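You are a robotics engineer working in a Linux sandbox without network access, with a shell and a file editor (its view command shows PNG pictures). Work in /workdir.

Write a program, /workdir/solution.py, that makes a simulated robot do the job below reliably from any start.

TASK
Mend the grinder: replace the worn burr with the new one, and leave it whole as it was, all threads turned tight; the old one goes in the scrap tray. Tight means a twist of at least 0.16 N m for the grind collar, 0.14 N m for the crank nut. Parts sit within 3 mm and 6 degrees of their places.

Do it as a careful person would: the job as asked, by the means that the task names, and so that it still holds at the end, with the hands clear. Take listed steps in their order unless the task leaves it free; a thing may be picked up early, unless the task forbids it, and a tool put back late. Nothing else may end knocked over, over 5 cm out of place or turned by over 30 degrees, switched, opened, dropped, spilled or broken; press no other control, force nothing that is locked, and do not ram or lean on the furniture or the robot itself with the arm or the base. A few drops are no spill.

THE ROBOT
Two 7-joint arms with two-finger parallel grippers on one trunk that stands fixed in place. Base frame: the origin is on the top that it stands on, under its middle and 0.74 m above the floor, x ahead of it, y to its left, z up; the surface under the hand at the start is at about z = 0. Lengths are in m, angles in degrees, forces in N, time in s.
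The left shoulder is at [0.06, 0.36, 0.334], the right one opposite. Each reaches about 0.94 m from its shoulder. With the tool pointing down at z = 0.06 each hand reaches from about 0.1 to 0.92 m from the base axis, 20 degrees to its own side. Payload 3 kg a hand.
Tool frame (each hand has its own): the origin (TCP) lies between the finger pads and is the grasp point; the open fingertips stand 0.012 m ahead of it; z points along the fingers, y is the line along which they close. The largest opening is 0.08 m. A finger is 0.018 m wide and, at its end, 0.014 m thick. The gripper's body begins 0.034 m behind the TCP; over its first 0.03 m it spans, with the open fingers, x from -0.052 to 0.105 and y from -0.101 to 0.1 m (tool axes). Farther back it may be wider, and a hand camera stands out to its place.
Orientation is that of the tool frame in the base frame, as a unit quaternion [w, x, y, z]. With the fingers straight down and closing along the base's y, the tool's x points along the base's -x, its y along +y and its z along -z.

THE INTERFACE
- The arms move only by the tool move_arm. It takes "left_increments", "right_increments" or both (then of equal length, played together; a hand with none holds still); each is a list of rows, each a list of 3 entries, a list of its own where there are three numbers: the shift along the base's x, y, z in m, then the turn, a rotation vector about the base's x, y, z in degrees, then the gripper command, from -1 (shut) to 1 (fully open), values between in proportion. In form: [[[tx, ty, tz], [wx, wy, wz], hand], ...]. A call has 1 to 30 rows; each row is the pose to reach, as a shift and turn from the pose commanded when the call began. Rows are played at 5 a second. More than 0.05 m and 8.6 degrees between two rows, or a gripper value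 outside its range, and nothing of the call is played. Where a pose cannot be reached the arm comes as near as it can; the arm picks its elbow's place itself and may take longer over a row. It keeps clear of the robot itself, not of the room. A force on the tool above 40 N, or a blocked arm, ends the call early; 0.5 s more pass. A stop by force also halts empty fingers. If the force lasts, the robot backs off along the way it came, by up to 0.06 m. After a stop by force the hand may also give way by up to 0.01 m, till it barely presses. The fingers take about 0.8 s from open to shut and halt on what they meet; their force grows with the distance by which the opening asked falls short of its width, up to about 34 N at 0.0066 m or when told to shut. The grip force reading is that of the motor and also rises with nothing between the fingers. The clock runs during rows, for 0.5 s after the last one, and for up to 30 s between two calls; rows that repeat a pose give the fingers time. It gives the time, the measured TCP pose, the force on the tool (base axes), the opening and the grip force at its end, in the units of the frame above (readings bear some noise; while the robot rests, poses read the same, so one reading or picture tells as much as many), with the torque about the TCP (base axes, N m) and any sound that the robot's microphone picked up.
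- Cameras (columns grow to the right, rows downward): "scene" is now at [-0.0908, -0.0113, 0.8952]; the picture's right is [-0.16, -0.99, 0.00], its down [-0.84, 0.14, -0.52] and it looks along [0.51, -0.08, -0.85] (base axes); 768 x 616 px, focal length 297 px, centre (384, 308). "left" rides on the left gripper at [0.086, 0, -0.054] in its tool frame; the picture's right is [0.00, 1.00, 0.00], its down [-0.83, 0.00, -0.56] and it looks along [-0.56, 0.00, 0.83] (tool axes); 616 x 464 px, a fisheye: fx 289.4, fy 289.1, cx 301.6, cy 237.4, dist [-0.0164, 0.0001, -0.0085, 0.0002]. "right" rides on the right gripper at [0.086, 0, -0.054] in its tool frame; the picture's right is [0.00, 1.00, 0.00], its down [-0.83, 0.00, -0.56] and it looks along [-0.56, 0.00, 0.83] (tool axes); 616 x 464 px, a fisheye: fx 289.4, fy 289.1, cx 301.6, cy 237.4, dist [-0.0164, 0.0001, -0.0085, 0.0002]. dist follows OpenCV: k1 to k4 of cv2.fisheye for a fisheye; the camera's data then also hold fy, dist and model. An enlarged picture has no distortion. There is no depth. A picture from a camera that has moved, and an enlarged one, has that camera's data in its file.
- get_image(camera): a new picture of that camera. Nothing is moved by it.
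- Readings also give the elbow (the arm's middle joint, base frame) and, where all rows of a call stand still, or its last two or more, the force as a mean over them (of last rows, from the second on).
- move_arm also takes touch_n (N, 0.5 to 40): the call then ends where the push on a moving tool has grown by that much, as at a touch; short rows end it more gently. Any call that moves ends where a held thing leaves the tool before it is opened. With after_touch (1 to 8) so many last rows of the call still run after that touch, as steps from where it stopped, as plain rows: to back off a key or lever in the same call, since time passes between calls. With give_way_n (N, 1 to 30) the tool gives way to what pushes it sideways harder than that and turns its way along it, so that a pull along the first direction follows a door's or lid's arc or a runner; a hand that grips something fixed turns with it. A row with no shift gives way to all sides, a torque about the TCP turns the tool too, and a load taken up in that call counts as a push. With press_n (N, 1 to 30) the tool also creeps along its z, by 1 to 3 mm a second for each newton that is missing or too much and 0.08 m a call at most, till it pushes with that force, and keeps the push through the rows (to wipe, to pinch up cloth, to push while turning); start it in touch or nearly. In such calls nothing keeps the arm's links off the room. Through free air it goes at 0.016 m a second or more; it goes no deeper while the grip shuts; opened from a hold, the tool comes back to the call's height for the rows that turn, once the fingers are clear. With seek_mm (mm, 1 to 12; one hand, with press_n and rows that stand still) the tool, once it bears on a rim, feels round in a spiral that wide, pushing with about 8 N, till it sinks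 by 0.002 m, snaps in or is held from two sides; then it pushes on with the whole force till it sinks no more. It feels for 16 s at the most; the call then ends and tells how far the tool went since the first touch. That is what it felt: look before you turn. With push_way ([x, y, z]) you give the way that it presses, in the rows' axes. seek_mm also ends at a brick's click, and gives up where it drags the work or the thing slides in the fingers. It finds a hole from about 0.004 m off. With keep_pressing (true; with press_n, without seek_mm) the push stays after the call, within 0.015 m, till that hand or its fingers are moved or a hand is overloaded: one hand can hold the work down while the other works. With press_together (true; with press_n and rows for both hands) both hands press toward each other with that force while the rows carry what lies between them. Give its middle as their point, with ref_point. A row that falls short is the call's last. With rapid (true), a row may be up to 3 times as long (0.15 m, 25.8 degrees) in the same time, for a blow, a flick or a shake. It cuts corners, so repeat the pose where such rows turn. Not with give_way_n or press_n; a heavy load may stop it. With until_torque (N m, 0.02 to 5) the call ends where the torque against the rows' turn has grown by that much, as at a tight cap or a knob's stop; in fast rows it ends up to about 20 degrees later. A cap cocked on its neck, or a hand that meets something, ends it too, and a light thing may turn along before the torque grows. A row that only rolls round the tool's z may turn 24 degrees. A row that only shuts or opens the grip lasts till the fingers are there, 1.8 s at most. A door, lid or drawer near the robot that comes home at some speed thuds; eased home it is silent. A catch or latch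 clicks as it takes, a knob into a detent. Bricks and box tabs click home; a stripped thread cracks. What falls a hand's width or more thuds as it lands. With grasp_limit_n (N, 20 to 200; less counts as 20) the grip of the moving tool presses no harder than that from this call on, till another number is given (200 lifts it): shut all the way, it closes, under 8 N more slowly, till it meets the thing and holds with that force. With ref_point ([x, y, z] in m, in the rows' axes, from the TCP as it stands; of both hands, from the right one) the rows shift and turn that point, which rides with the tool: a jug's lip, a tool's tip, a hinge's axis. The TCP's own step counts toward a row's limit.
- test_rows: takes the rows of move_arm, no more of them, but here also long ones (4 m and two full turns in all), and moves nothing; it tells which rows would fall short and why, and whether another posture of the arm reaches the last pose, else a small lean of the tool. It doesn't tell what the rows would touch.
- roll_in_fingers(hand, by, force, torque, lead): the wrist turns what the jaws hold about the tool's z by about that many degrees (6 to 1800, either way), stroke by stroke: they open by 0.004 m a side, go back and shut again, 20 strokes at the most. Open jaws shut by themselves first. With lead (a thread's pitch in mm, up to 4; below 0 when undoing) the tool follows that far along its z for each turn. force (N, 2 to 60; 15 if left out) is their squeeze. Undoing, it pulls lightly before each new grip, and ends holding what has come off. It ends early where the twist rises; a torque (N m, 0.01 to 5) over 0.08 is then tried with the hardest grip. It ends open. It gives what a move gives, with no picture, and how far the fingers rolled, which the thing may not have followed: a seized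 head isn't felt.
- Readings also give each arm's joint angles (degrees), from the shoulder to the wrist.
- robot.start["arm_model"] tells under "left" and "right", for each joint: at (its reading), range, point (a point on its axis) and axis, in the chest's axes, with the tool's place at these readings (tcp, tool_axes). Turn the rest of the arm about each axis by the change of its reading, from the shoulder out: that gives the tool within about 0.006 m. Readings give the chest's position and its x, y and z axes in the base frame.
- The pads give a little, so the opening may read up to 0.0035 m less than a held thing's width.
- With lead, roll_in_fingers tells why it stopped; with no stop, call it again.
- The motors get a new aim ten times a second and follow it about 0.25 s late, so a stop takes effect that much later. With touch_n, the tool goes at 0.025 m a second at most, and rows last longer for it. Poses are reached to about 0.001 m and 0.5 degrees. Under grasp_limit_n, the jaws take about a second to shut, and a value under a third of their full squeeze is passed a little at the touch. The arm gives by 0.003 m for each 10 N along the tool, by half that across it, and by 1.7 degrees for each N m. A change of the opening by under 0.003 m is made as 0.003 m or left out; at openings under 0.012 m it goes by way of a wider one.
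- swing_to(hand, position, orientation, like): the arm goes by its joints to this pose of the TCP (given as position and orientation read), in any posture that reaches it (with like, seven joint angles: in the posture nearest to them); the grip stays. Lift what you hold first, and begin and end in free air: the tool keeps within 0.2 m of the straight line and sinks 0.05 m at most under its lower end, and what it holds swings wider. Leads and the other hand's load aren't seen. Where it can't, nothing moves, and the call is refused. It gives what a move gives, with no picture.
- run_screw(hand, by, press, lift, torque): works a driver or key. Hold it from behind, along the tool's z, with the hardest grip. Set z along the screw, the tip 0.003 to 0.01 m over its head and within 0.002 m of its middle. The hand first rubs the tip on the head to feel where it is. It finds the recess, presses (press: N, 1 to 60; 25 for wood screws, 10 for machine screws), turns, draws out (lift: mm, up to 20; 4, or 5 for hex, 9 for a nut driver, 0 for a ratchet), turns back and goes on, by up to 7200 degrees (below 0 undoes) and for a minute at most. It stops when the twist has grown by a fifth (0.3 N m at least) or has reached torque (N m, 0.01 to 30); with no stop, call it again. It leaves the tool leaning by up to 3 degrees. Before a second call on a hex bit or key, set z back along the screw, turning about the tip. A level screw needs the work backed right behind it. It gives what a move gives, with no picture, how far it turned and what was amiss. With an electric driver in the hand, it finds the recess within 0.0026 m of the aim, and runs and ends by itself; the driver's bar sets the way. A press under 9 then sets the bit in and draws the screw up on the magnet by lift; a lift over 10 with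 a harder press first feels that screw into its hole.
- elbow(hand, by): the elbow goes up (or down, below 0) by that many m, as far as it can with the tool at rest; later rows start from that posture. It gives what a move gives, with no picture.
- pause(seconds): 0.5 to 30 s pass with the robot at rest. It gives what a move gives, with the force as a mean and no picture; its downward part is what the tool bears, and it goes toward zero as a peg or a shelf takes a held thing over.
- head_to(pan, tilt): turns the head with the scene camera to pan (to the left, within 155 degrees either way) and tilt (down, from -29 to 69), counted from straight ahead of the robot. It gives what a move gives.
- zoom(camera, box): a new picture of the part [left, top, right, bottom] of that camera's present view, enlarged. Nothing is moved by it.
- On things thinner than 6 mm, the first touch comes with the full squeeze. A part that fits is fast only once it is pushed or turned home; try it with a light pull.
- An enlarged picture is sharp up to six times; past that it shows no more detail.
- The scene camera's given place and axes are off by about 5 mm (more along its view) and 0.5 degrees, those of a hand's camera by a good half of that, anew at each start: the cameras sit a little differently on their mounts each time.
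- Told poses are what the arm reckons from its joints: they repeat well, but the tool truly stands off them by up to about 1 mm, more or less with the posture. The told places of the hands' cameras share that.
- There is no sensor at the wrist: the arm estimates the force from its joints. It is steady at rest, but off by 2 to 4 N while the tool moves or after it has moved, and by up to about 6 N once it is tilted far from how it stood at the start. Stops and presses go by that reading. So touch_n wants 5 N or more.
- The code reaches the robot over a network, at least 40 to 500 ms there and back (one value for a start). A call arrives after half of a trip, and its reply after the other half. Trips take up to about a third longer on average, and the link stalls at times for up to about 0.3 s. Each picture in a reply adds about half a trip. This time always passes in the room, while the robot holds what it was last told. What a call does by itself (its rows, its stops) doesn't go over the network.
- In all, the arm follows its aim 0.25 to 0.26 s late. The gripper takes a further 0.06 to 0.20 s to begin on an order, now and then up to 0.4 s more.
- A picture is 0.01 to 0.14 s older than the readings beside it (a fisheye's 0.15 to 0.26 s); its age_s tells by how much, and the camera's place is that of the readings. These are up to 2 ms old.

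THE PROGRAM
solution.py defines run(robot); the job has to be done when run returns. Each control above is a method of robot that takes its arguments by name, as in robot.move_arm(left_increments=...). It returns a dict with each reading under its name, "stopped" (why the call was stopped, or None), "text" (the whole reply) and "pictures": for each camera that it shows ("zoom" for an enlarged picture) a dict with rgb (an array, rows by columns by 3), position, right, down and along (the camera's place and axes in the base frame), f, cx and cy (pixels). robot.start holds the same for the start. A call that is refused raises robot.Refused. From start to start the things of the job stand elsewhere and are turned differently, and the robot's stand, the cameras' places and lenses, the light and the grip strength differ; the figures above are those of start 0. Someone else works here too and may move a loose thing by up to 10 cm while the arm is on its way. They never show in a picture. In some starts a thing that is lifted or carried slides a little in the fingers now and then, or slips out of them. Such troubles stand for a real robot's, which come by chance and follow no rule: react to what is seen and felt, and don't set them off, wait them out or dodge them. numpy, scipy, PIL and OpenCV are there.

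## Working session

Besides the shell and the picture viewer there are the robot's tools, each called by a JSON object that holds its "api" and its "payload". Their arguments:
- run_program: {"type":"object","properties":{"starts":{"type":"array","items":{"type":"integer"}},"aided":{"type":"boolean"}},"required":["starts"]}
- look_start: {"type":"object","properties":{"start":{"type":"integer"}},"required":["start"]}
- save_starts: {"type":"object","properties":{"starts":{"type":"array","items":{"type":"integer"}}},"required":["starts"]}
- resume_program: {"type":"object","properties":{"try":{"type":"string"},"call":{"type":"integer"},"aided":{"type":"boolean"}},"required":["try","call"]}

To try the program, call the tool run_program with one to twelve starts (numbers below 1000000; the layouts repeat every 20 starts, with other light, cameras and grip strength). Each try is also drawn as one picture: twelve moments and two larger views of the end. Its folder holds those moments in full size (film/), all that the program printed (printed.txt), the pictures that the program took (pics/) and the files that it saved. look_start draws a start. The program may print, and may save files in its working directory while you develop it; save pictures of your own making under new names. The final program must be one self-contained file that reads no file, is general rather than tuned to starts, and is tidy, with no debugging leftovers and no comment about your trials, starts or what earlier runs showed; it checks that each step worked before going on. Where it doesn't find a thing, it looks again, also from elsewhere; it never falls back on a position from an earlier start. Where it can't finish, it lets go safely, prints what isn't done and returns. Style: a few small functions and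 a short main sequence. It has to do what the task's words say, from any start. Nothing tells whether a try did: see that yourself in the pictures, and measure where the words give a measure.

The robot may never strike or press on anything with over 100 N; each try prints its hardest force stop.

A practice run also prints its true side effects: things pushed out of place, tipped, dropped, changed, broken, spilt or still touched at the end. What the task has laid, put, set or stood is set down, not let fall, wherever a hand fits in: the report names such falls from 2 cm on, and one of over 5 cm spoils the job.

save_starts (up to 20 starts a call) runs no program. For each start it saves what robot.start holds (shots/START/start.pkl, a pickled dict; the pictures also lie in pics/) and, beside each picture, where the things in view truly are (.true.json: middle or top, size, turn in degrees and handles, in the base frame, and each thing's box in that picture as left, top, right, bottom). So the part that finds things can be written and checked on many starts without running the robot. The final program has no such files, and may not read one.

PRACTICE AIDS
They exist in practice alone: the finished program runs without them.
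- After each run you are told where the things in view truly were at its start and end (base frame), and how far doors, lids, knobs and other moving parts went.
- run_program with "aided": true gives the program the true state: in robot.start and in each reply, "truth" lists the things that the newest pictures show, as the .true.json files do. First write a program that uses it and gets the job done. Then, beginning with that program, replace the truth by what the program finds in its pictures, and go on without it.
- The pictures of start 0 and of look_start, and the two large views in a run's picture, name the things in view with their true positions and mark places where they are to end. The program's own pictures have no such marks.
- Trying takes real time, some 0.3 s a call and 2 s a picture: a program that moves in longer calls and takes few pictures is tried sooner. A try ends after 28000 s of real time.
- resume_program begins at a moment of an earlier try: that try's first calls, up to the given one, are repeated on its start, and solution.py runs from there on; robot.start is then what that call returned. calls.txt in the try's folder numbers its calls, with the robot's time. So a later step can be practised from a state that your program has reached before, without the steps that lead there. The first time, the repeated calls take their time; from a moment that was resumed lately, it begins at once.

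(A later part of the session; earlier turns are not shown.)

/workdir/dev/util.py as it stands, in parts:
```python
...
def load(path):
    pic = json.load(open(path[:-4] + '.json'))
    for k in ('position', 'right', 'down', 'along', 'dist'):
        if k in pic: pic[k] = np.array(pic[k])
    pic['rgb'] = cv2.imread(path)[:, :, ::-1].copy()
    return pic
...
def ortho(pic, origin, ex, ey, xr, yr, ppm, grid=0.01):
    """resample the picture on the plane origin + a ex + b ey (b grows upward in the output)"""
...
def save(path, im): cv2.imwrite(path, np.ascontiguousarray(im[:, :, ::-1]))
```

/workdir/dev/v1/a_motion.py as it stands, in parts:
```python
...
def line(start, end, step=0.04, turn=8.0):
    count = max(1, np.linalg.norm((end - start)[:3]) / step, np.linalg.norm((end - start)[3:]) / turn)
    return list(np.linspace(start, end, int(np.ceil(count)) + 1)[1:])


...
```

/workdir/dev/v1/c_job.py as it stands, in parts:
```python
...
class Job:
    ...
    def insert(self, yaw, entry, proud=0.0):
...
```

```bash
cd /workdir; ls; ls dev dev/v1; ls runs | tail -50
```

```text
dev
pics
runs
shots
solution.py
start0
dev:
base.py
e1.py
kin.py
mont.py
slides.py
util.py
v1

dev/v1:
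a_motion.py
b_eyes.py
c_job.py
002_start1
003_start1
004_start1
005_start1
006_start1
007_start1
008_start1
009_start1
010_start1
011_start1
012_start1
013_start19
014_start1
015_start1
016_start1
017_start1
018_start0
018_start7
019_start10
019_start11
019_start12
019_start13
019_start2
019_start3
019_start4
019_start5
019_start6
019_start7
019_start8
019_start9
020_start14
020_start15
020_start16
020_start17
020_start18
020_start19
020_start22
020_start23
020_start27
020_start29
020_start30
020_start33
```

```bash
cd /workdir; cat dev/v1/a_motion.py dev/v1/b_eyes.py
```

```text
from collections import namedtuple

import cv2
import numpy as np
from scipy.optimize import least_squares
from scipy.spatial.transform import Rotation

Part = namedtuple('Part', 'name seat height radius width hold tilt')
NUT = Part('crank nut', 0.181, 0.016, 0.012, 0.024, 0.0155, 0)
CRANK = Part('grinder crank', 0.168, 0.013, 0.012, 0.0235, 0.0165, 45)
COVER = Part('hopper cover', 0.145, 0.019, 0.029, 0.057, 0.0235, 45)
HOPPER = Part('copper hopper', 0.110, 0.042, 0.029, 0.058, 0.031, 45)
COLLAR = Part('grind collar', 0.084, 0.034, 0.029, 0.058, 0.030, 45)
RING = Part('grinding ring', 0.076, 0.030, 0.021, 0.042, 0.035, 45)
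WORN = Part('worn burr', 0.076, 0.104, 0.014, 0.016, 0.088, 0)
NEW = Part('new burr', 0.076, 0.104, 0.014, 0.016, 0.088, 45)
POST_TOP = 0.1905
CRANK_ARM = 0.077
SHOULDER = np.array([0.06, -0.36])


class Trouble(Exception):
    pass


def heading(angle):
    return np.array([np.cos(np.radians(angle)), np.sin(np.radians(angle))])


def bearing(vector):
    return np.degrees(np.arctan2(vector[1], vector[0]))


def wrap(angle, period=360):
    return (angle + period / 2) % period - period / 2


def tool_rotation(pose):
    return Rotation.from_euler('ZY', [pose[3], 180 + pose[4]], degrees=True)


def at_height(pose, z):
    return np.r_[pose[:2], z, pose[3:]]


def line(start, end, step=0.04, turn=8.0):
    count = max(1, np.linalg.norm((end - start)[:3]) / step, np.linalg.norm((end - start)[3:]) / turn)
    return list(np.linspace(start, end, int(np.ceil(count)) + 1)[1:])


class Arm:
    def __init__(self, robot, side):
        self.robot, self.side, self.gap = robot, side, 0.08
        self.read(robot.start)
        self.adopt()

    def read(self, reply):
        w, x, y, z = reply[self.side + '_orientation']
        self.rotation = Rotation.from_quat([x, y, z, w])
        self.position = np.array(reply[self.side + '_position'], float)
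        self.force = np.array(reply[self.side + '_force'], float)
        self.opening = reply[self.side + '_finger_gap']
        self.reply = reply

    def adopt(self):
        axes = self.rotation.as_matrix()
        yaw = 95 + wrap(bearing([axes[1, 1], -axes[0, 1]]) - 95)
        self.pose = np.r_[self.position, yaw, bearing([-axes[2, 2], axes[2, 0]])]
        self.aim = self.rotation

    def rows(self, poses, gaps):
        rows = [[(pose[:3] - self.pose[:3]).tolist(),
                 (tool_rotation(pose) * self.aim.inv()).as_rotvec(degrees=True).tolist(),
                 float(gap / 0.04 - 1)] for pose, gap in zip(poses, gaps)]
        return {self.side + '_increments': rows}

    def play(self, poses, gaps=None, **options):
        gaps = gaps or [self.gap] * len(poses)
        for first in range(0, len(poses), 30):
            some, grips = poses[first:first + 30], gaps[first:first + 30]
            self.read(self.robot.move_arm(**self.rows(some, grips), **options))
            self.pose, self.aim, self.gap = some[-1].copy(), tool_rotation(some[-1]), grips[-1]
            extra = [l for l in self.reply['text'].split('\n') if not l.startswith(('left', 'right', 'chest', 'head', 'time', 'stopped', 'stops so far'))]
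            if extra or self.reply['stopped'] and 'changed by' not in self.reply['stopped']:
                log('   reply', (self.reply['stopped'] or '')[:70], extra, self.position, self.force)
            if self.reply['stopped'] and 'touch_n' in options and 'changed by' in self.reply['stopped']:
                self.pose[2] = self.position[2]
                return False
            if self.reply['stopped'] or np.linalg.norm(self.position - self.pose[:3]) > 0.015:
                self.adopt()
                return False
        return True

    def move(self, pose, gap=None, step=0.04):
        poses = line(self.pose, np.array(pose, float), step)
        done = self.play(poses, None if gap is None else [gap] * len(poses))
        if not done or np.linalg.norm(self.position - poses[-1][:3]) > 0.004:
            log('short', self.position, self.reply['right_joint angles'], self.reply['text'][-300:])
            self.adopt()
            raise Trouble('the arm did not get to %s' % np.round(pose, 3))

    def to_height(self, z, gap=None, step=0.03):
        self.move(at_height(self.pose, z), gap, step)

    def touch(self, z):
        return not self.play(line(self.pose, at_height(self.pose, z)), touch_n=6)

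    def fingers(self, gap):
        self.play([self.pose] * 2, [gap] * 2)

    def reaches(self, *poses):
        reply = self.robot.test_rows(**self.rows(poses, [self.gap] * len(poses)))
        return reply['text'].startswith('every row is in reach')


Block = namedtuple('Block', 'centre yaw half radius top slope')


def pillar(centre, radius, top):
    return Block(centre, 0, (0, 0), radius, top, 0)


def lattice(*spans, step=0.012):
    axes = [np.linspace(a, b, int(np.ceil((b - a) / step)) + 1) for a, b in spans]
    return np.stack(np.meshgrid(*axes), -1).reshape(-1, 3)


BODY = np.vstack([
    lattice((-0.013, 0.013), (-0.101, 0.101), (-0.034, -0.034)),
    lattice((-0.025, 0.025), (-0.101, 0.101), (-0.1, -0.055), step=0.016),
    lattice((-0.052, -0.031), (-0.018, 0.018), (-0.088, -0.047)),
    lattice((0.071, 0.107), (-0.022, 0.022), (-0.084, -0.057), step=0.015),
    lattice((0.089, 0.089), (-0.022, 0.022), (-0.045, -0.045)),
    lattice((-0.05, 0.05), (-0.05, 0.05), (-0.17, -0.1), step=0.017),
    lattice((-0.065, 0.065), (-0.065, 0.065), (-0.29, -0.19), step=0.033)])


def hand_points(pose, gap):
    finger = lattice((-0.009, 0.009), (gap / 2, gap / 2 + 0.018), (-0.034, 0.012))
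    return tool_rotation(pose).apply(np.vstack([BODY, finger, finger * [1, -1, 1]])) + pose[:3]


def clearance(points, blocks):
    least = 1.0
    for block in blocks:
        along, across = heading(block.yaw), heading(block.yaw + 90)
        offset, below = points[:, :2] - block.centre, block.top - points[:, 2]
        beside = np.hypot(np.maximum(abs(offset @ along) - block.half[0], 0),
                          np.maximum(abs(offset @ across) - block.half[1] - block.slope * below, 0))
        least = min(least, np.maximum(beside - block.radius, -below).min())
    return least


T0 = [None]
LOG = open('log.txt', 'w')
ZOOM = False
def log(*a):
    with np.printoptions(precision=4, suppress=True, linewidth=250):
        print('%6.1f' % T0[0].reply['time'] if T0[0] else '', *a, file=LOG, flush=True)


def project(picture, points):
    offset = np.asarray(points, float) - picture['position']
    x, y, z = (offset @ picture[axis] for axis in ('right', 'down', 'along'))
    scale = 1 / np.maximum(z, 1e-6)
    if picture.get('model') == 'fisheye':
        radius = np.hypot(x, y) + 1e-9
        angle = np.arctan2(radius, z)
        scale = angle * np.polyval(np.r_[picture['dist'][::-1], 1], angle ** 2) / radius
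    return np.stack([picture['cx'] + picture['f'] * scale * x,
                     picture['cy'] + picture.get('fy', picture['f']) * scale * y], -1)


class Eyes:
    def __init__(self, robot, arm):
        self.robot, self.arm, self.truth = robot, arm, {}
        self.note(robot.start)

    def note(self, reply):
        for t in reply.get('truth', []):
            self.truth[t['name']] = t

    def zoom(self, camera, point, radius):
        reply = self.robot.get_image(camera=camera)
        self.note(reply)
        if not ZOOM: return
        picture = reply['pictures'][camera]
        u, v = project(picture, point)
        half = max(picture['f'] * radius / np.linalg.norm(point - picture['position']), 52)
        h, w = picture['rgb'].shape[:2]
        half = min(half, h / 2 - 1)
        u, v = np.clip(u, half, w - half), np.clip(v, half, h - half)
        self.robot.zoom(camera=camera, box=[int(u - half), int(v - half), int(u + half), int(v + half)])

    def see(self, part, xy, top, tag, radius=None):
        self.truth.pop(part.name, None)
        self.zoom('right', np.r_[xy, top], radius or part.radius + 0.02)
        t = self.truth.get(part.name)
        if t is None:
            self.note(self.robot.get_image(camera='scene'))
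            t = self.truth.get(part.name)
        log('SEE', tag, part.name, t and (t['centre'], t['yaw'], t['tilt'], t['foot_top_z']), 'tcp', self.arm.position, self.arm.pose[3:], 'gap', self.arm.opening, self.arm.reply['right_joint angles'])
        return t

    def where(self, part, t):
        xy = np.array(t['centre'][:2])
        return xy - 0.038 * heading(t['yaw']) if part is CRANK else xy
```

```bash
cd /workdir; cat dev/v1/c_job.py; cat dev/util.py dev/mont.py dev/slides.py
```

```text
def strain(pose):
    reach = np.linalg.norm(pose[:2] - SHOULDER)
    wrist = pose[:2] + 0.21 * np.sin(np.radians(pose[4])) * heading(pose[3])
    shortfalls = (0.35 - np.linalg.norm(wrist - SHOULDER), 0.3 - reach, np.linalg.norm(wrist - SHOULDER) - 0.74,
                  0.24 - np.linalg.norm(wrist), 0.32 - np.linalg.norm(wrist - SHOULDER * [1, -1]))
    return 4 * np.maximum(shortfalls, 0).sum() + 0.0007 * abs(pose[3] - bearing(pose[:2] - SHOULDER) - 20)


class Job:
    def __init__(self, robot):
        self.robot, self.arm = robot, Arm(robot, 'right')
        T0[0] = self.arm
        self.eyes = Eyes(robot, self.arm)
        self.mounted = [WORN, RING, COLLAR, HOPPER, COVER, CRANK, NUT]
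        self.loose, self.held = {}, None
        self.crank_yaw = self.crank_home = -90

    def shape(self, part, xy, foot, yaw):
        if part is CRANK:
            return [Block(xy + heading(yaw) * CRANK_ARM / 2, yaw, (CRANK_ARM / 2, 0), 0.013, foot + 0.014, 0),
                    pillar(xy + heading(yaw) * CRANK_ARM, 0.013, foot + 0.046)]
        return [pillar(xy, part.radius, foot + part.height)]

    def blocks(self, but=None):
        blocks = self.fixed + [self.tray]
        for part in self.mounted:
            blocks += self.shape(part, self.axis, part.seat, self.crank_yaw) if part is not but else []
        for part, xy in self.loose.items():
            blocks += self.shape(part, xy, 0.004, self.crank_yaw) if part is not but else []
        return blocks

    def points(self, pose, gap, part=None):
        points = hand_points(pose, gap)
        if part:
            length = CRANK_ARM if part is CRANK else 0
            load = lattice((-part.radius - length, part.radius), (-part.radius, part.radius), (-part.hold, -part.hold))
            points = np.vstack([points, Rotation.from_euler('z', pose[3], degrees=True).apply(load) + pose[:3]])
        return points

    def route(self, goal):
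        start, blocks = self.arm.pose, self.blocks()
        for z in max(start[2], goal[2]) + np.arange(0, 0.35, 0.02):
            ends = at_height(start, z), at_height(goal, z)
            if all(clearance(self.points(pose, self.arm.gap, self.held), blocks) > 0.015 for pose in line(*ends, 0.015)):
                return [*ends, goal]

    def travel(self, goal, gap=None):
        route = self.route(np.array(goal, float))
        if not route:
            raise Trouble('no free way')
        for pose in route:
            if np.abs(pose - self.arm.pose).max() > 0.002:
                self.arm.move(pose, gap)

    def reachable(self, pose, hover):
        route = self.route(at_height(pose, pose[2] + hover))
        return route and self.arm.reaches(*route, pose)

    def survey(self):
        left = Arm(self.robot, 'left')
        left.move([0.36, 0.50, 0.45, left.pose[3], 0])
        self.robot.head_to(pan=0, tilt=62)
        for point in ([0.3, -0.2, 0], [0.3, 0.15, 0], [0.55, -0.3, 0.1]):
            self.eyes.zoom('scene', np.array(point), 0.3)
        t = self.eyes.truth
        self.axis = np.array(t['crank nut']['centre'][:2])
        leaflet, tray = t['leaflet'], t['mill scrap']
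        self.fixed = [Block(self.axis, 0, (0.056, 0.056), 0.002, 0.077, 0), Block(self.axis, 0, (0.01, 0.08), 0.003, 0.01, 0),
                      Block(self.axis, 0, (0.07, 0.015), 0.002, 0.04, 0),
                      pillar(self.axis, 0.026, 0.096), pillar(self.axis, 0.014, POST_TOP + 0.01),
                      Block(np.array(leaflet['centre'][:2]), leaflet['yaw'], (0.21, 0), 0.012, 0.275, 0.365),
                      pillar(np.zeros(2), 0.08, 0.03), pillar(SHOULDER, 0.11, 0.03), pillar(SHOULDER * [1, -1], 0.11, 0.03)]
        self.tray = Block(np.array(tray['top'][:2]), tray['yaw'], (0.075, 0.06), 0.003, 0.036, 0)
        self.loose[NEW] = np.array(t['new burr']['centre'][:2])

    def calibrate(self):
        for yaw, tilt, z in ((20, 45, 0.25), (90, 45, 0.25), (150, 45, 0.235), (200, 0, 0.24), (90, 0, 0.26), (-20, 0, 0.24)):
            self.travel([*self.axis, z, yaw, tilt])
            self.eyes.see(NUT, self.axis, 0.18, 'calib', 0.1 if yaw == 90 else 0.05)

    def grip(self, part):
        self.arm.fingers(0)
        log('grip', part.name, self.arm.opening, self.arm.position, self.arm.force, self.arm.reply['right_finger_force'])
        if abs(self.arm.opening - part.width) > 0.003:
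            raise Trouble('the %s is not in the fingers' % part.name)
        self.held = part

    def check(self, tag):
        part = self.held
        self.eyes.see(part, self.arm.position[:2], self.arm.position[2] - part.hold + part.height, tag)
        if abs(self.arm.opening - part.width) > 0.003:
            self.eyes.zoom('scene', np.r_[self.arm.position[:2], 0], 0.3)
            log(self.eyes.truth)
            raise Trouble('the %s was lost' % part.name)

    def stroke(self, part, z, start, end, lead, first, pull=0.0, turn=23, **options):
        arm, wide, shut = self.arm, part.width + 0.012, part.width - 0.008
        begin = np.r_[self.axis, z, start, part.tilt]
        back = [arm.pose] + line(arm.pose, begin, turn=23 if part is NUT else 8.2) + [begin] * 2
        if not first:
            arm.play(back, [wide] * (len(back) - 1) + [shut])
        ahead = line(begin, np.r_[self.axis, z + lead, end, part.tilt], turn=turn)
        ahead += [ahead[-1] + [0, 0, pull, 0, 0]] * (2 if pull else 0)
        return arm.play(ahead, [shut] * len(ahead), **options)

    def unscrew(self, part, pitch, start, end):
        arm, z = self.arm, part.seat + part.hold
        lead = pitch * (end - start) / 360
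        self.travel([*self.axis, max(z + 0.05, 0.225), start, part.tilt], min(0.08, part.width + 0.02))
        self.eyes.see(part, self.axis, part.seat + part.height, 'mounted')
        arm.to_height(z, step=0.02)
        self.grip(part)
        self.check('gripped')
        for count in range(20):
            self.stroke(part, z, start, end, lead, count == 0, 0.003, 23 if part is NUT else 8.2)
            z += lead
            log('stroke', count, 'rise %.4f' % (arm.position[2] - z), arm.force, arm.opening)
            if arm.position[2] - z > 0.002:
                return
        raise Trouble('the %s does not come off' % part.name)

    def take(self, part, yaw, tilt):
        z = part.seat + part.hold
        self.travel([*self.axis, max(z + 0.05, 0.225), yaw, tilt], min(0.08, part.width + 0.02))
        self.eyes.see(part, self.axis, part.seat + part.height, 'mounted')
        self.arm.to_height(z, step=0.02)
        self.grip(part)
        self.check('gripped')

    def lift_off(self):
        part = self.held
        self.mounted.remove(part)
        self.arm.to_height(self.arm.pose[2] + 0.012, 0, step=0.004)
        self.arm.to_height(POST_TOP + 0.016 + part.hold)
        self.check('lifted')

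    def parking(self, part):
        spots = lattice((0.1, 0.62), (-0.4, 0.3), (0, 0), step=0.02)[:, :2]
        blocks = self.blocks()
        options = []
        for xy in spots:
            room = clearance(np.r_[xy, 0][None], blocks) - part.radius
            if room > 0.045:
                for turn in (-40, -20, 0, 20, 40, 60, 80):
                    yaw = bearing(xy - SHOULDER) + turn
                    pose = [*xy, part.hold, yaw, part.tilt]
                    options.append((np.linalg.norm(xy - self.axis) - min(room, 0.07) + strain(pose), pose))
        for _, pose in sorted(options):
            pose = np.array(pose)
            if clearance(self.points(pose, min(0.08, part.width + 0.02), part), blocks) > 0.025:
                if self.reachable(pose, 0.05):
                    return pose
                log('unreachable', pose)
        raise Trouble('no place for the %s' % part.name)

    def set_down(self, pose):
        part, arm = self.held, self.arm
        self.travel(at_height(pose, pose[2] + 0.05))
        self.check('carried')
        arm.to_height(pose[2] + 0.008)
        arm.touch(pose[2] - 0.0015)
        log('set down', part.name, arm.position, 'expected', pose)
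        arm.fingers(min(0.08, part.width + 0.02))
        self.held, self.loose[part] = None, pose[:2]
        arm.to_height(pose[2] + 0.05)
        self.eyes.see(part, pose[:2], pose[2] - part.hold + part.height, 'parked', 0.1 if part is CRANK else None)

    def park(self):
        part = self.held
        pose = self.parking(part)
        self.set_down(pose)
        if part is CRANK:
            self.crank_yaw = pose[3] - 180

    def grasp_pose(self, part, xy, z, yaws):
        blocks = self.blocks(but=part)
        options = []
        for yaw in yaws:
            pose = np.r_[xy, z, yaw, part.tilt]
            room = clearance(self.points(pose, min(0.08, part.width + 0.02)), blocks)
            if room > 0.004:
                options.append((strain(pose) - 10 * min(room, 0.03), list(pose)))
        for _, pose in sorted(options):
            if self.reachable(np.array(pose), 0.05):
                return np.array(pose)
        raise Trouble('the %s cannot be reached' % part.name)

    def pick(self, part):
        arm = self.arm
        for attempt in range(4):
            xy = self.loose[part]
            yaws = [self.crank_yaw % 360 - 180] if part is CRANK else bearing(xy - SHOULDER) + np.arange(-40, 111, 10)
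            pose = self.grasp_pose(part, xy, part.hold, yaws)
            self.travel(at_height(pose, pose[2] + 0.05), min(0.08, part.width + 0.02))
            t = self.eyes.see(part, xy, part.height, 'loose', 0.1 if part is CRANK else None)
            self.loose[part] = self.eyes.where(part, t)
            if part is CRANK:
                self.crank_yaw = t['yaw']
            if np.linalg.norm(self.loose[part] - xy) < 0.01:
                break
            log('MOVED', part.name, xy, self.loose[part])
            self.eyes.zoom('scene', np.r_[self.loose[part], 0], 0.2)
        arm.move([*self.loose[part], *arm.pose[2:]])
        arm.to_height(part.hold, step=0.02)
        self.grip(part)
        del self.loose[part]
        self.check('gripped')
        arm.to_height(part.hold + 0.05)
        self.check('lifted')
        return t['yaw'] - arm.pose[3]

    def insert(self, yaw, entry, proud=0.0):
        part, arm = self.held, self.arm
        home = part.seat + part.hold + proud
        self.travel([*self.axis, POST_TOP + 0.016 + part.hold, yaw, part.tilt])
        self.check('over post')
        for attempt in range(5):
            arm.touch(home - 0.004)
            log('insert', part.name, 'high by %.4f' % (arm.position[2] - home), arm.position, arm.force)
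            if arm.position[2] < home + 0.002:
                self.check('inserted')
                self.mounted.append(part)
                return
            if attempt == 0:
                arm.play([at_height(arm.pose, arm.pose[2] - 0.003)] * 2)
                log('pressed, high by %.4f' % (arm.position[2] - home), arm.position, arm.force)
                arm.play([at_height(arm.pose, arm.position[2] + 0.001)])
                continue
            arm.play([arm.pose] * 4, press_n=8, seek_mm=4, push_way=[0, 0, -1])
            arm.adopt()
        raise Trouble('the %s does not go in' % part.name)

    def release(self):
        part = self.held
        self.arm.fingers(min(0.08, part.width + 0.02))
        self.held = None
        self.arm.to_height(max(0.225, self.arm.pose[2] + 0.05))
        self.eyes.see(part, self.axis, part.seat + part.height, 'released')

    def screw(self, part, pitch, start, end, turns, torque):
        arm = self.arm
        z, lead = arm.position[2], pitch * (end - start) / 360
        for count in range(20):
            near = (count + 2) * (start - end) > turns * 360
            done = self.stroke(part, z, start, end, lead - 0.001 * (count == 0), count == 0, 0, 10 if near and part is NUT else 23 if part is NUT else 8.2, until_torque=torque)
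            log('stroke', count, 'z %.4f' % (arm.position[2] - z - lead), arm.force, arm.reply['right_torque'], arm.opening, arm.pose[3])
            z = max(z + lead, part.seat + part.hold)
            if not done:
                proof = arm.pose - [0, 0, 0, 3, 0]
                arm.play([proof] * 4)
                twist = arm.reply['right_torque'][2]
                arm.adopt()
                log('proof', twist, 'lag %.1f' % (arm.pose[3] - proof[3]), arm.opening)
                self.eyes.see(part, self.axis, part.seat + part.height, 'proof')
                if twist > 0.3:
                    return
            if (count - 1) * (start - end) > turns * 360:
                return log('NO PROOF')
        raise Trouble('the %s does not get tight' % part.name)


def run(robot):
    job = Job(robot)
    arm = job.arm
    try:
        job.survey()
        job.unscrew(NUT, 0.001, -20, 210); job.lift_off(); job.park()
        for part in CRANK, COVER, HOPPER:
            job.take(part, 90, 45); job.lift_off(); job.park()
        job.unscrew(COLLAR, 0.002, 25, 140); job.lift_off(); job.park()
        job.take(RING, 90, 45); job.lift_off(); job.park()
        job.take(WORN, 90, 0); job.lift_off()
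        job.eyes.zoom('scene', np.r_[job.tray.centre, 0], 0.2)
        t = job.eyes.truth['mill scrap']; log('tray', t, job.tray)
        job.tray = job.tray._replace(centre=np.array(t['top'][:2]), yaw=t['yaw'])
        job.set_down(np.r_[job.tray.centre, WORN.hold + 0.004, 70, 0])
        turn = job.pick(NEW)
        job.insert(90 + wrap(-90 - turn - 90, 60), 0); job.release()
        job.pick(RING); job.insert(90, 0); job.release()
        job.pick(COLLAR); job.insert(140, 0, 0.006); job.screw(COLLAR, 0.002, 140, 25, 3, 0.5); job.release()
        job.pick(HOPPER); job.insert(90, 0, 0.001)
        z = arm.pose[2]
        for k in range(1, 8):
            arm.play([at_height(arm.pose, z - 0.002 * k)] * 2)
            log('push', k, arm.position, arm.force)
            if 'snap' in arm.reply['text'] or arm.force[2] > 33: break
        arm.play([at_height(arm.pose, arm.position[2])])
        job.release()
        job.pick(COVER); job.insert(90, 0); job.release()
        job.pick(CRANK); job.insert(90, 0); job.crank_yaw = -90; job.release()
        job.pick(NUT); job.insert(210, 0, 0.006); job.screw(NUT, 0.001, 210, -20, 6, 0.3); job.release()
        job.travel([*job.axis, 0.3, 90, 45]); job.eyes.see(CRANK, job.axis, 0.18, 'end', 0.1)
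        log('DONE'); print('DONE')
    except Trouble as trouble:
        log('TROUBLE', trouble); print('TROUBLE', trouble); job.eyes.zoom('scene', np.zeros(3), 1); log(job.eyes.truth)
import json, numpy as np, cv2, glob, sys
def load(path):
    pic = json.load(open(path[:-4] + '.json'))
    for k in ('position', 'right', 'down', 'along', 'dist'):
        if k in pic: pic[k] = np.array(pic[k])
    pic['rgb'] = cv2.imread(path)[:, :, ::-1].copy()
    return pic
def proj(pic, P):
    d = np.asarray(P, float) - pic['position']
    x, y, z = d @ pic['right'], d @ pic['down'], d @ pic['along']
    if pic.get('model') == 'fisheye':
        r = np.hypot(x, y) + 1e-12; th = np.arctan2(r, z); k = pic['dist']
        t = th * (1 + k[0]*th**2 + k[1]*th**4 + k[2]*th**6 + k[3]*th**8)
        return np.stack([pic['cx'] + pic['f']*t*x/r, pic['cy'] + pic['fy']*t*y/r], -1)
    return np.stack([pic['cx'] + pic['f']*x/z, pic['cy'] + pic['f']*y/z], -1)
def ortho(pic, origin, ex, ey, xr, yr, ppm, grid=0.01):
    """resample the picture on the plane origin + a ex + b ey (b grows upward in the output)"""
    a = np.arange(xr[0], xr[1], 1/ppm); b = np.arange(yr[1], yr[0], -1/ppm)
    A, B = np.meshgrid(a, b)
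    P = np.array(origin) + A[..., None]*np.array(ex) + B[..., None]*np.array(ey)
    uv = proj(pic, P).astype(np.float32)
    im = cv2.remap(pic['rgb'], uv[..., 0], uv[..., 1], cv2.INTER_CUBIC)
    if grid:
        ov = im.copy()
        for g in np.arange(np.ceil(xr[0]/grid), xr[1]/grid):
            u = int(round((g*grid - xr[0])*ppm)); cv2.line(ov, (u, 0), (u, im.shape[0]), (0, 255, 255) if g else (255, 0, 0), 1)
        for g in np.arange(np.ceil(yr[0]/grid), yr[1]/grid):
            v = int(round((yr[1] - g*grid)*ppm)); cv2.line(ov, (0, v), (im.shape[1], v), (0, 255, 255) if g else (255, 0, 0), 1)
        im = cv2.addWeighted(im, 0.7, ov, 0.3, 0)
        for g in np.arange(np.ceil(xr[0]/grid), xr[1]/grid):
            cv2.putText(im, '%d' % round(g*grid*1000), (int((g*grid - xr[0])*ppm)-8, 12), 0, 0.35, (255, 255, 0), 1)
        for g in np.arange(np.ceil(yr[0]/grid), yr[1]/grid):
            cv2.putText(im, '%d' % round(g*grid*1000), (2, int((yr[1] - g*grid)*ppm)+4), 0, 0.35, (255, 255, 0), 1)
    return im
def save(path, im): cv2.imwrite(path, np.ascontiguousarray(im[:, :, ::-1]))
import sys
from PIL import Image, ImageDraw
# usage: mont.py out cols size files...
out, cols, size = sys.argv[1], int(sys.argv[2]), int(sys.argv[3])
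fs = sys.argv[4:]
rows = (len(fs) + cols - 1) // cols
ims = [Image.open(f).convert('RGB') for f in fs]
hh = max(int(size * im.height / im.width) for im in ims)
W = Image.new('RGB', (cols * size, rows * hh))
for i, (f, im) in enumerate(zip(fs, ims)):
    im = im.resize((size, int(size * im.height / im.width)), Image.LANCZOS)
    ImageDraw.Draw(im).text((3, 3), '/'.join(f.split('/')[-3::2]), fill=(255, 255, 0))
    W.paste(im, ((i % cols) * size, (i // cols) * hh))
W.save(out)
import re, sys, glob, numpy as np
for d in sys.argv[1:]:
    ref = {}
    for l in open(d + '/log.txt'):
        m = re.match(r'\s*([\d.]+) SEE (gripped|lifted|carried|over post|inserted) ([a-z ]+) \((\[.*?\]), (\S+), (\d+), (\[.*?\])\) tcp \[(.*?)\] \[(.*?)\] gap (\S+)', l)
        if m:
            t, tag, name = m.group(1, 2, 3); c = np.array(eval(m.group(4))); tcp = np.array(m.group(8).split(), float); yaw = float(m.group(9).split()[0])
            a = np.radians(yaw); R = np.array([[np.cos(a), np.sin(a), 0], [-np.sin(a), np.cos(a), 0], [0, 0, 1]])
            rel = R @ (c - tcp); tilt = int(m.group(6))
            if tag == 'gripped': ref[name] = (rel, tilt)
            elif name in ref and tag != 'inserted' and (np.abs(rel - ref[name][0]).max() > 0.0019 or abs(tilt - ref[name][1]) > 2):
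                print(d[-7:], t, tag, name, 'slide mm', np.round((rel - ref[name][0]) * 1000, 1), 'tilt', ref[name][1], tilt, 'gap', m.group(10))
        if re.search('MOVED|TROUBLE|passed its limit|left the tool|thud|NO PROOF', l): print(d[-7:], l.strip()[:170])
```

```bash
cd /workdir; cat shots/0/pics/*scene*.true.json 2>/dev/null | head -c 5000; ls shots/0 shots/0/pics; ls runs/019_start4 runs/019_start4/pics | head -40
```

```text
{"time_s": 0.0, "things": [{"name": "new burr", "centre": [0.276, -0.24, 0.052], "size": [0.028, 0.026, 0.104], "yaw": -50.0, "tilt": 0, "foot_top_z": [0.0, 0.104], "box": [432, 332, 444, 352]}, {"name": "hopper cover", "centre": [0.37, -0.1, 0.155], "size": [0.058, 0.057, 0.019], "yaw": -90.0, "tilt": 0, "foot_top_z": [0.145, 0.164], "box": [380, 295, 400, 313]}, {"name": "grinder crank", "centre": [0.37, -0.138, 0.188], "size": [0.099, 0.024, 0.044], "yaw": -90.0, "tilt": 3, "foot_top_z": [0.164, 0.213], "box": [386, 288, 421, 305]}, {"name": "grind collar", "centre": [0.37, -0.1, 0.101], "size": [0.058, 0.058, 0.034], "yaw": -90.0, "tilt": 0, "foot_top_z": [0.084, 0.118], "box": [380, 310, 399, 324]}, {"name": "copper hopper", "centre": [0.37, -0.1, 0.131], "size": [0.058, 0.058, 0.042], "yaw": -90.0, "tilt": 0, "foot_top_z": [0.11, 0.152], "box": [380, 306, 400, 317]}, {"name": "crank nut", "centre": [0.37, -0.1, 0.189], "size": [0.025, 0.024, 0.016], "yaw": -90.0, "tilt": 0, "foot_top_z": [0.181, 0.197], "box": [386, 292, 395, 302]}, {"name": "mill scrap", "top": [0.287, 0.09, 0.004], "size": [0.144, 0.114], "yaw": -90.0}, {"name": "leaflet", "centre": [0.593, -0.372, 0.133], "size": [0.42, 0.193, 0.265], "yaw": -109.0, "tilt": 0, "foot_top_z": [0.0, 0.265], "box": [392, 194, 534, 296]}]}shots/0:
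pics
start.pkl

shots/0/pics:
000_left.json
000_left.png
000_left.true.json
000_right.json
000_right.png
000_right.true.json
000_scene.json
000_scene.png
000_scene.true.json
runs/019_start4:
calls.txt
film
film.png
pics
printed.txt
solution.py

runs/019_start4/pics:
000_left.json
000_left.png
000_right.json
000_right.png
000_scene.json
000_scene.png
003_scene.json
003_scene.png
004_zoom.json
004_zoom.png
005_scene.json
005_scene.png
006_zoom.json
006_zoom.png
007_scene.json
007_scene.png
008_zoom.json
008_zoom.png
011_right.json
011_right.png
012_zoom.json
012_zoom.png
015_right.json
015_right.png
016_zoom.json
016_zoom.png
020_right.json
020_right.png
021_zoom.json
021_zoom.png
026_right.json
```

View /workdir/start0/pics/000_scene.png

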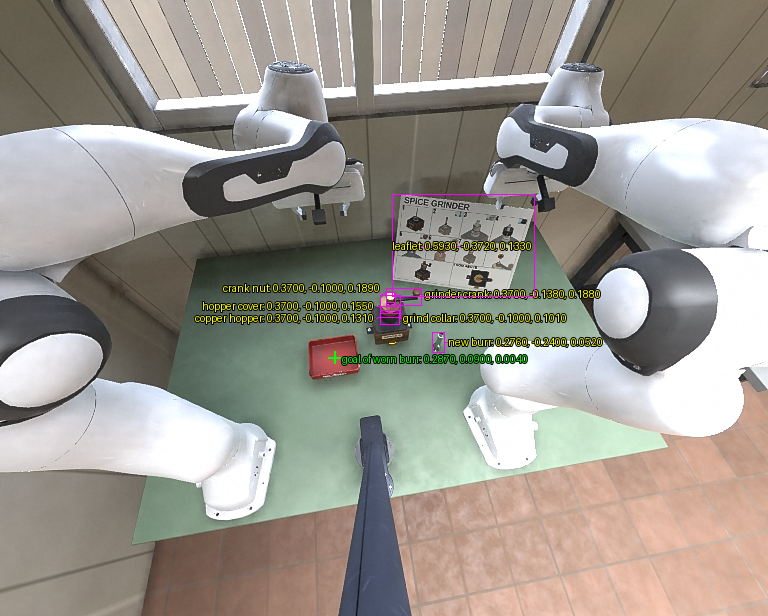

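```bash
cd /workdir; cat > dev/t1.py <<'E'
import sys; sys.path.insert(0,'dev')
from util import *
ims=[]
for s in range(20):
    p=load(f'shots/{s}/pics/000_scene.png')
    im=ortho(p,[0,0,0],[0,-1,0],[1,0,0],(-0.8,0.8),(-0.2,1.1),250,grid=0)
    for x in (0.6,0.7,0.8,0.9):
        v=int((1.1-x)*250); cv2.line(im,(0,v),(30,v),(255,0,0),1); cv2.line(im,(190,v),(210,v),(255,0,0),1)
    cv2.putText(im,str(s),(5,15),0,0.5,(255,255,0),2)
    ims.append(im)
W=np.vstack([np.hstack(ims[i*5:i*5+5]) for i in range(4)])
save('pics/walls.png',W)
E
python3 dev/t1.py
```

```text
(no output)
```

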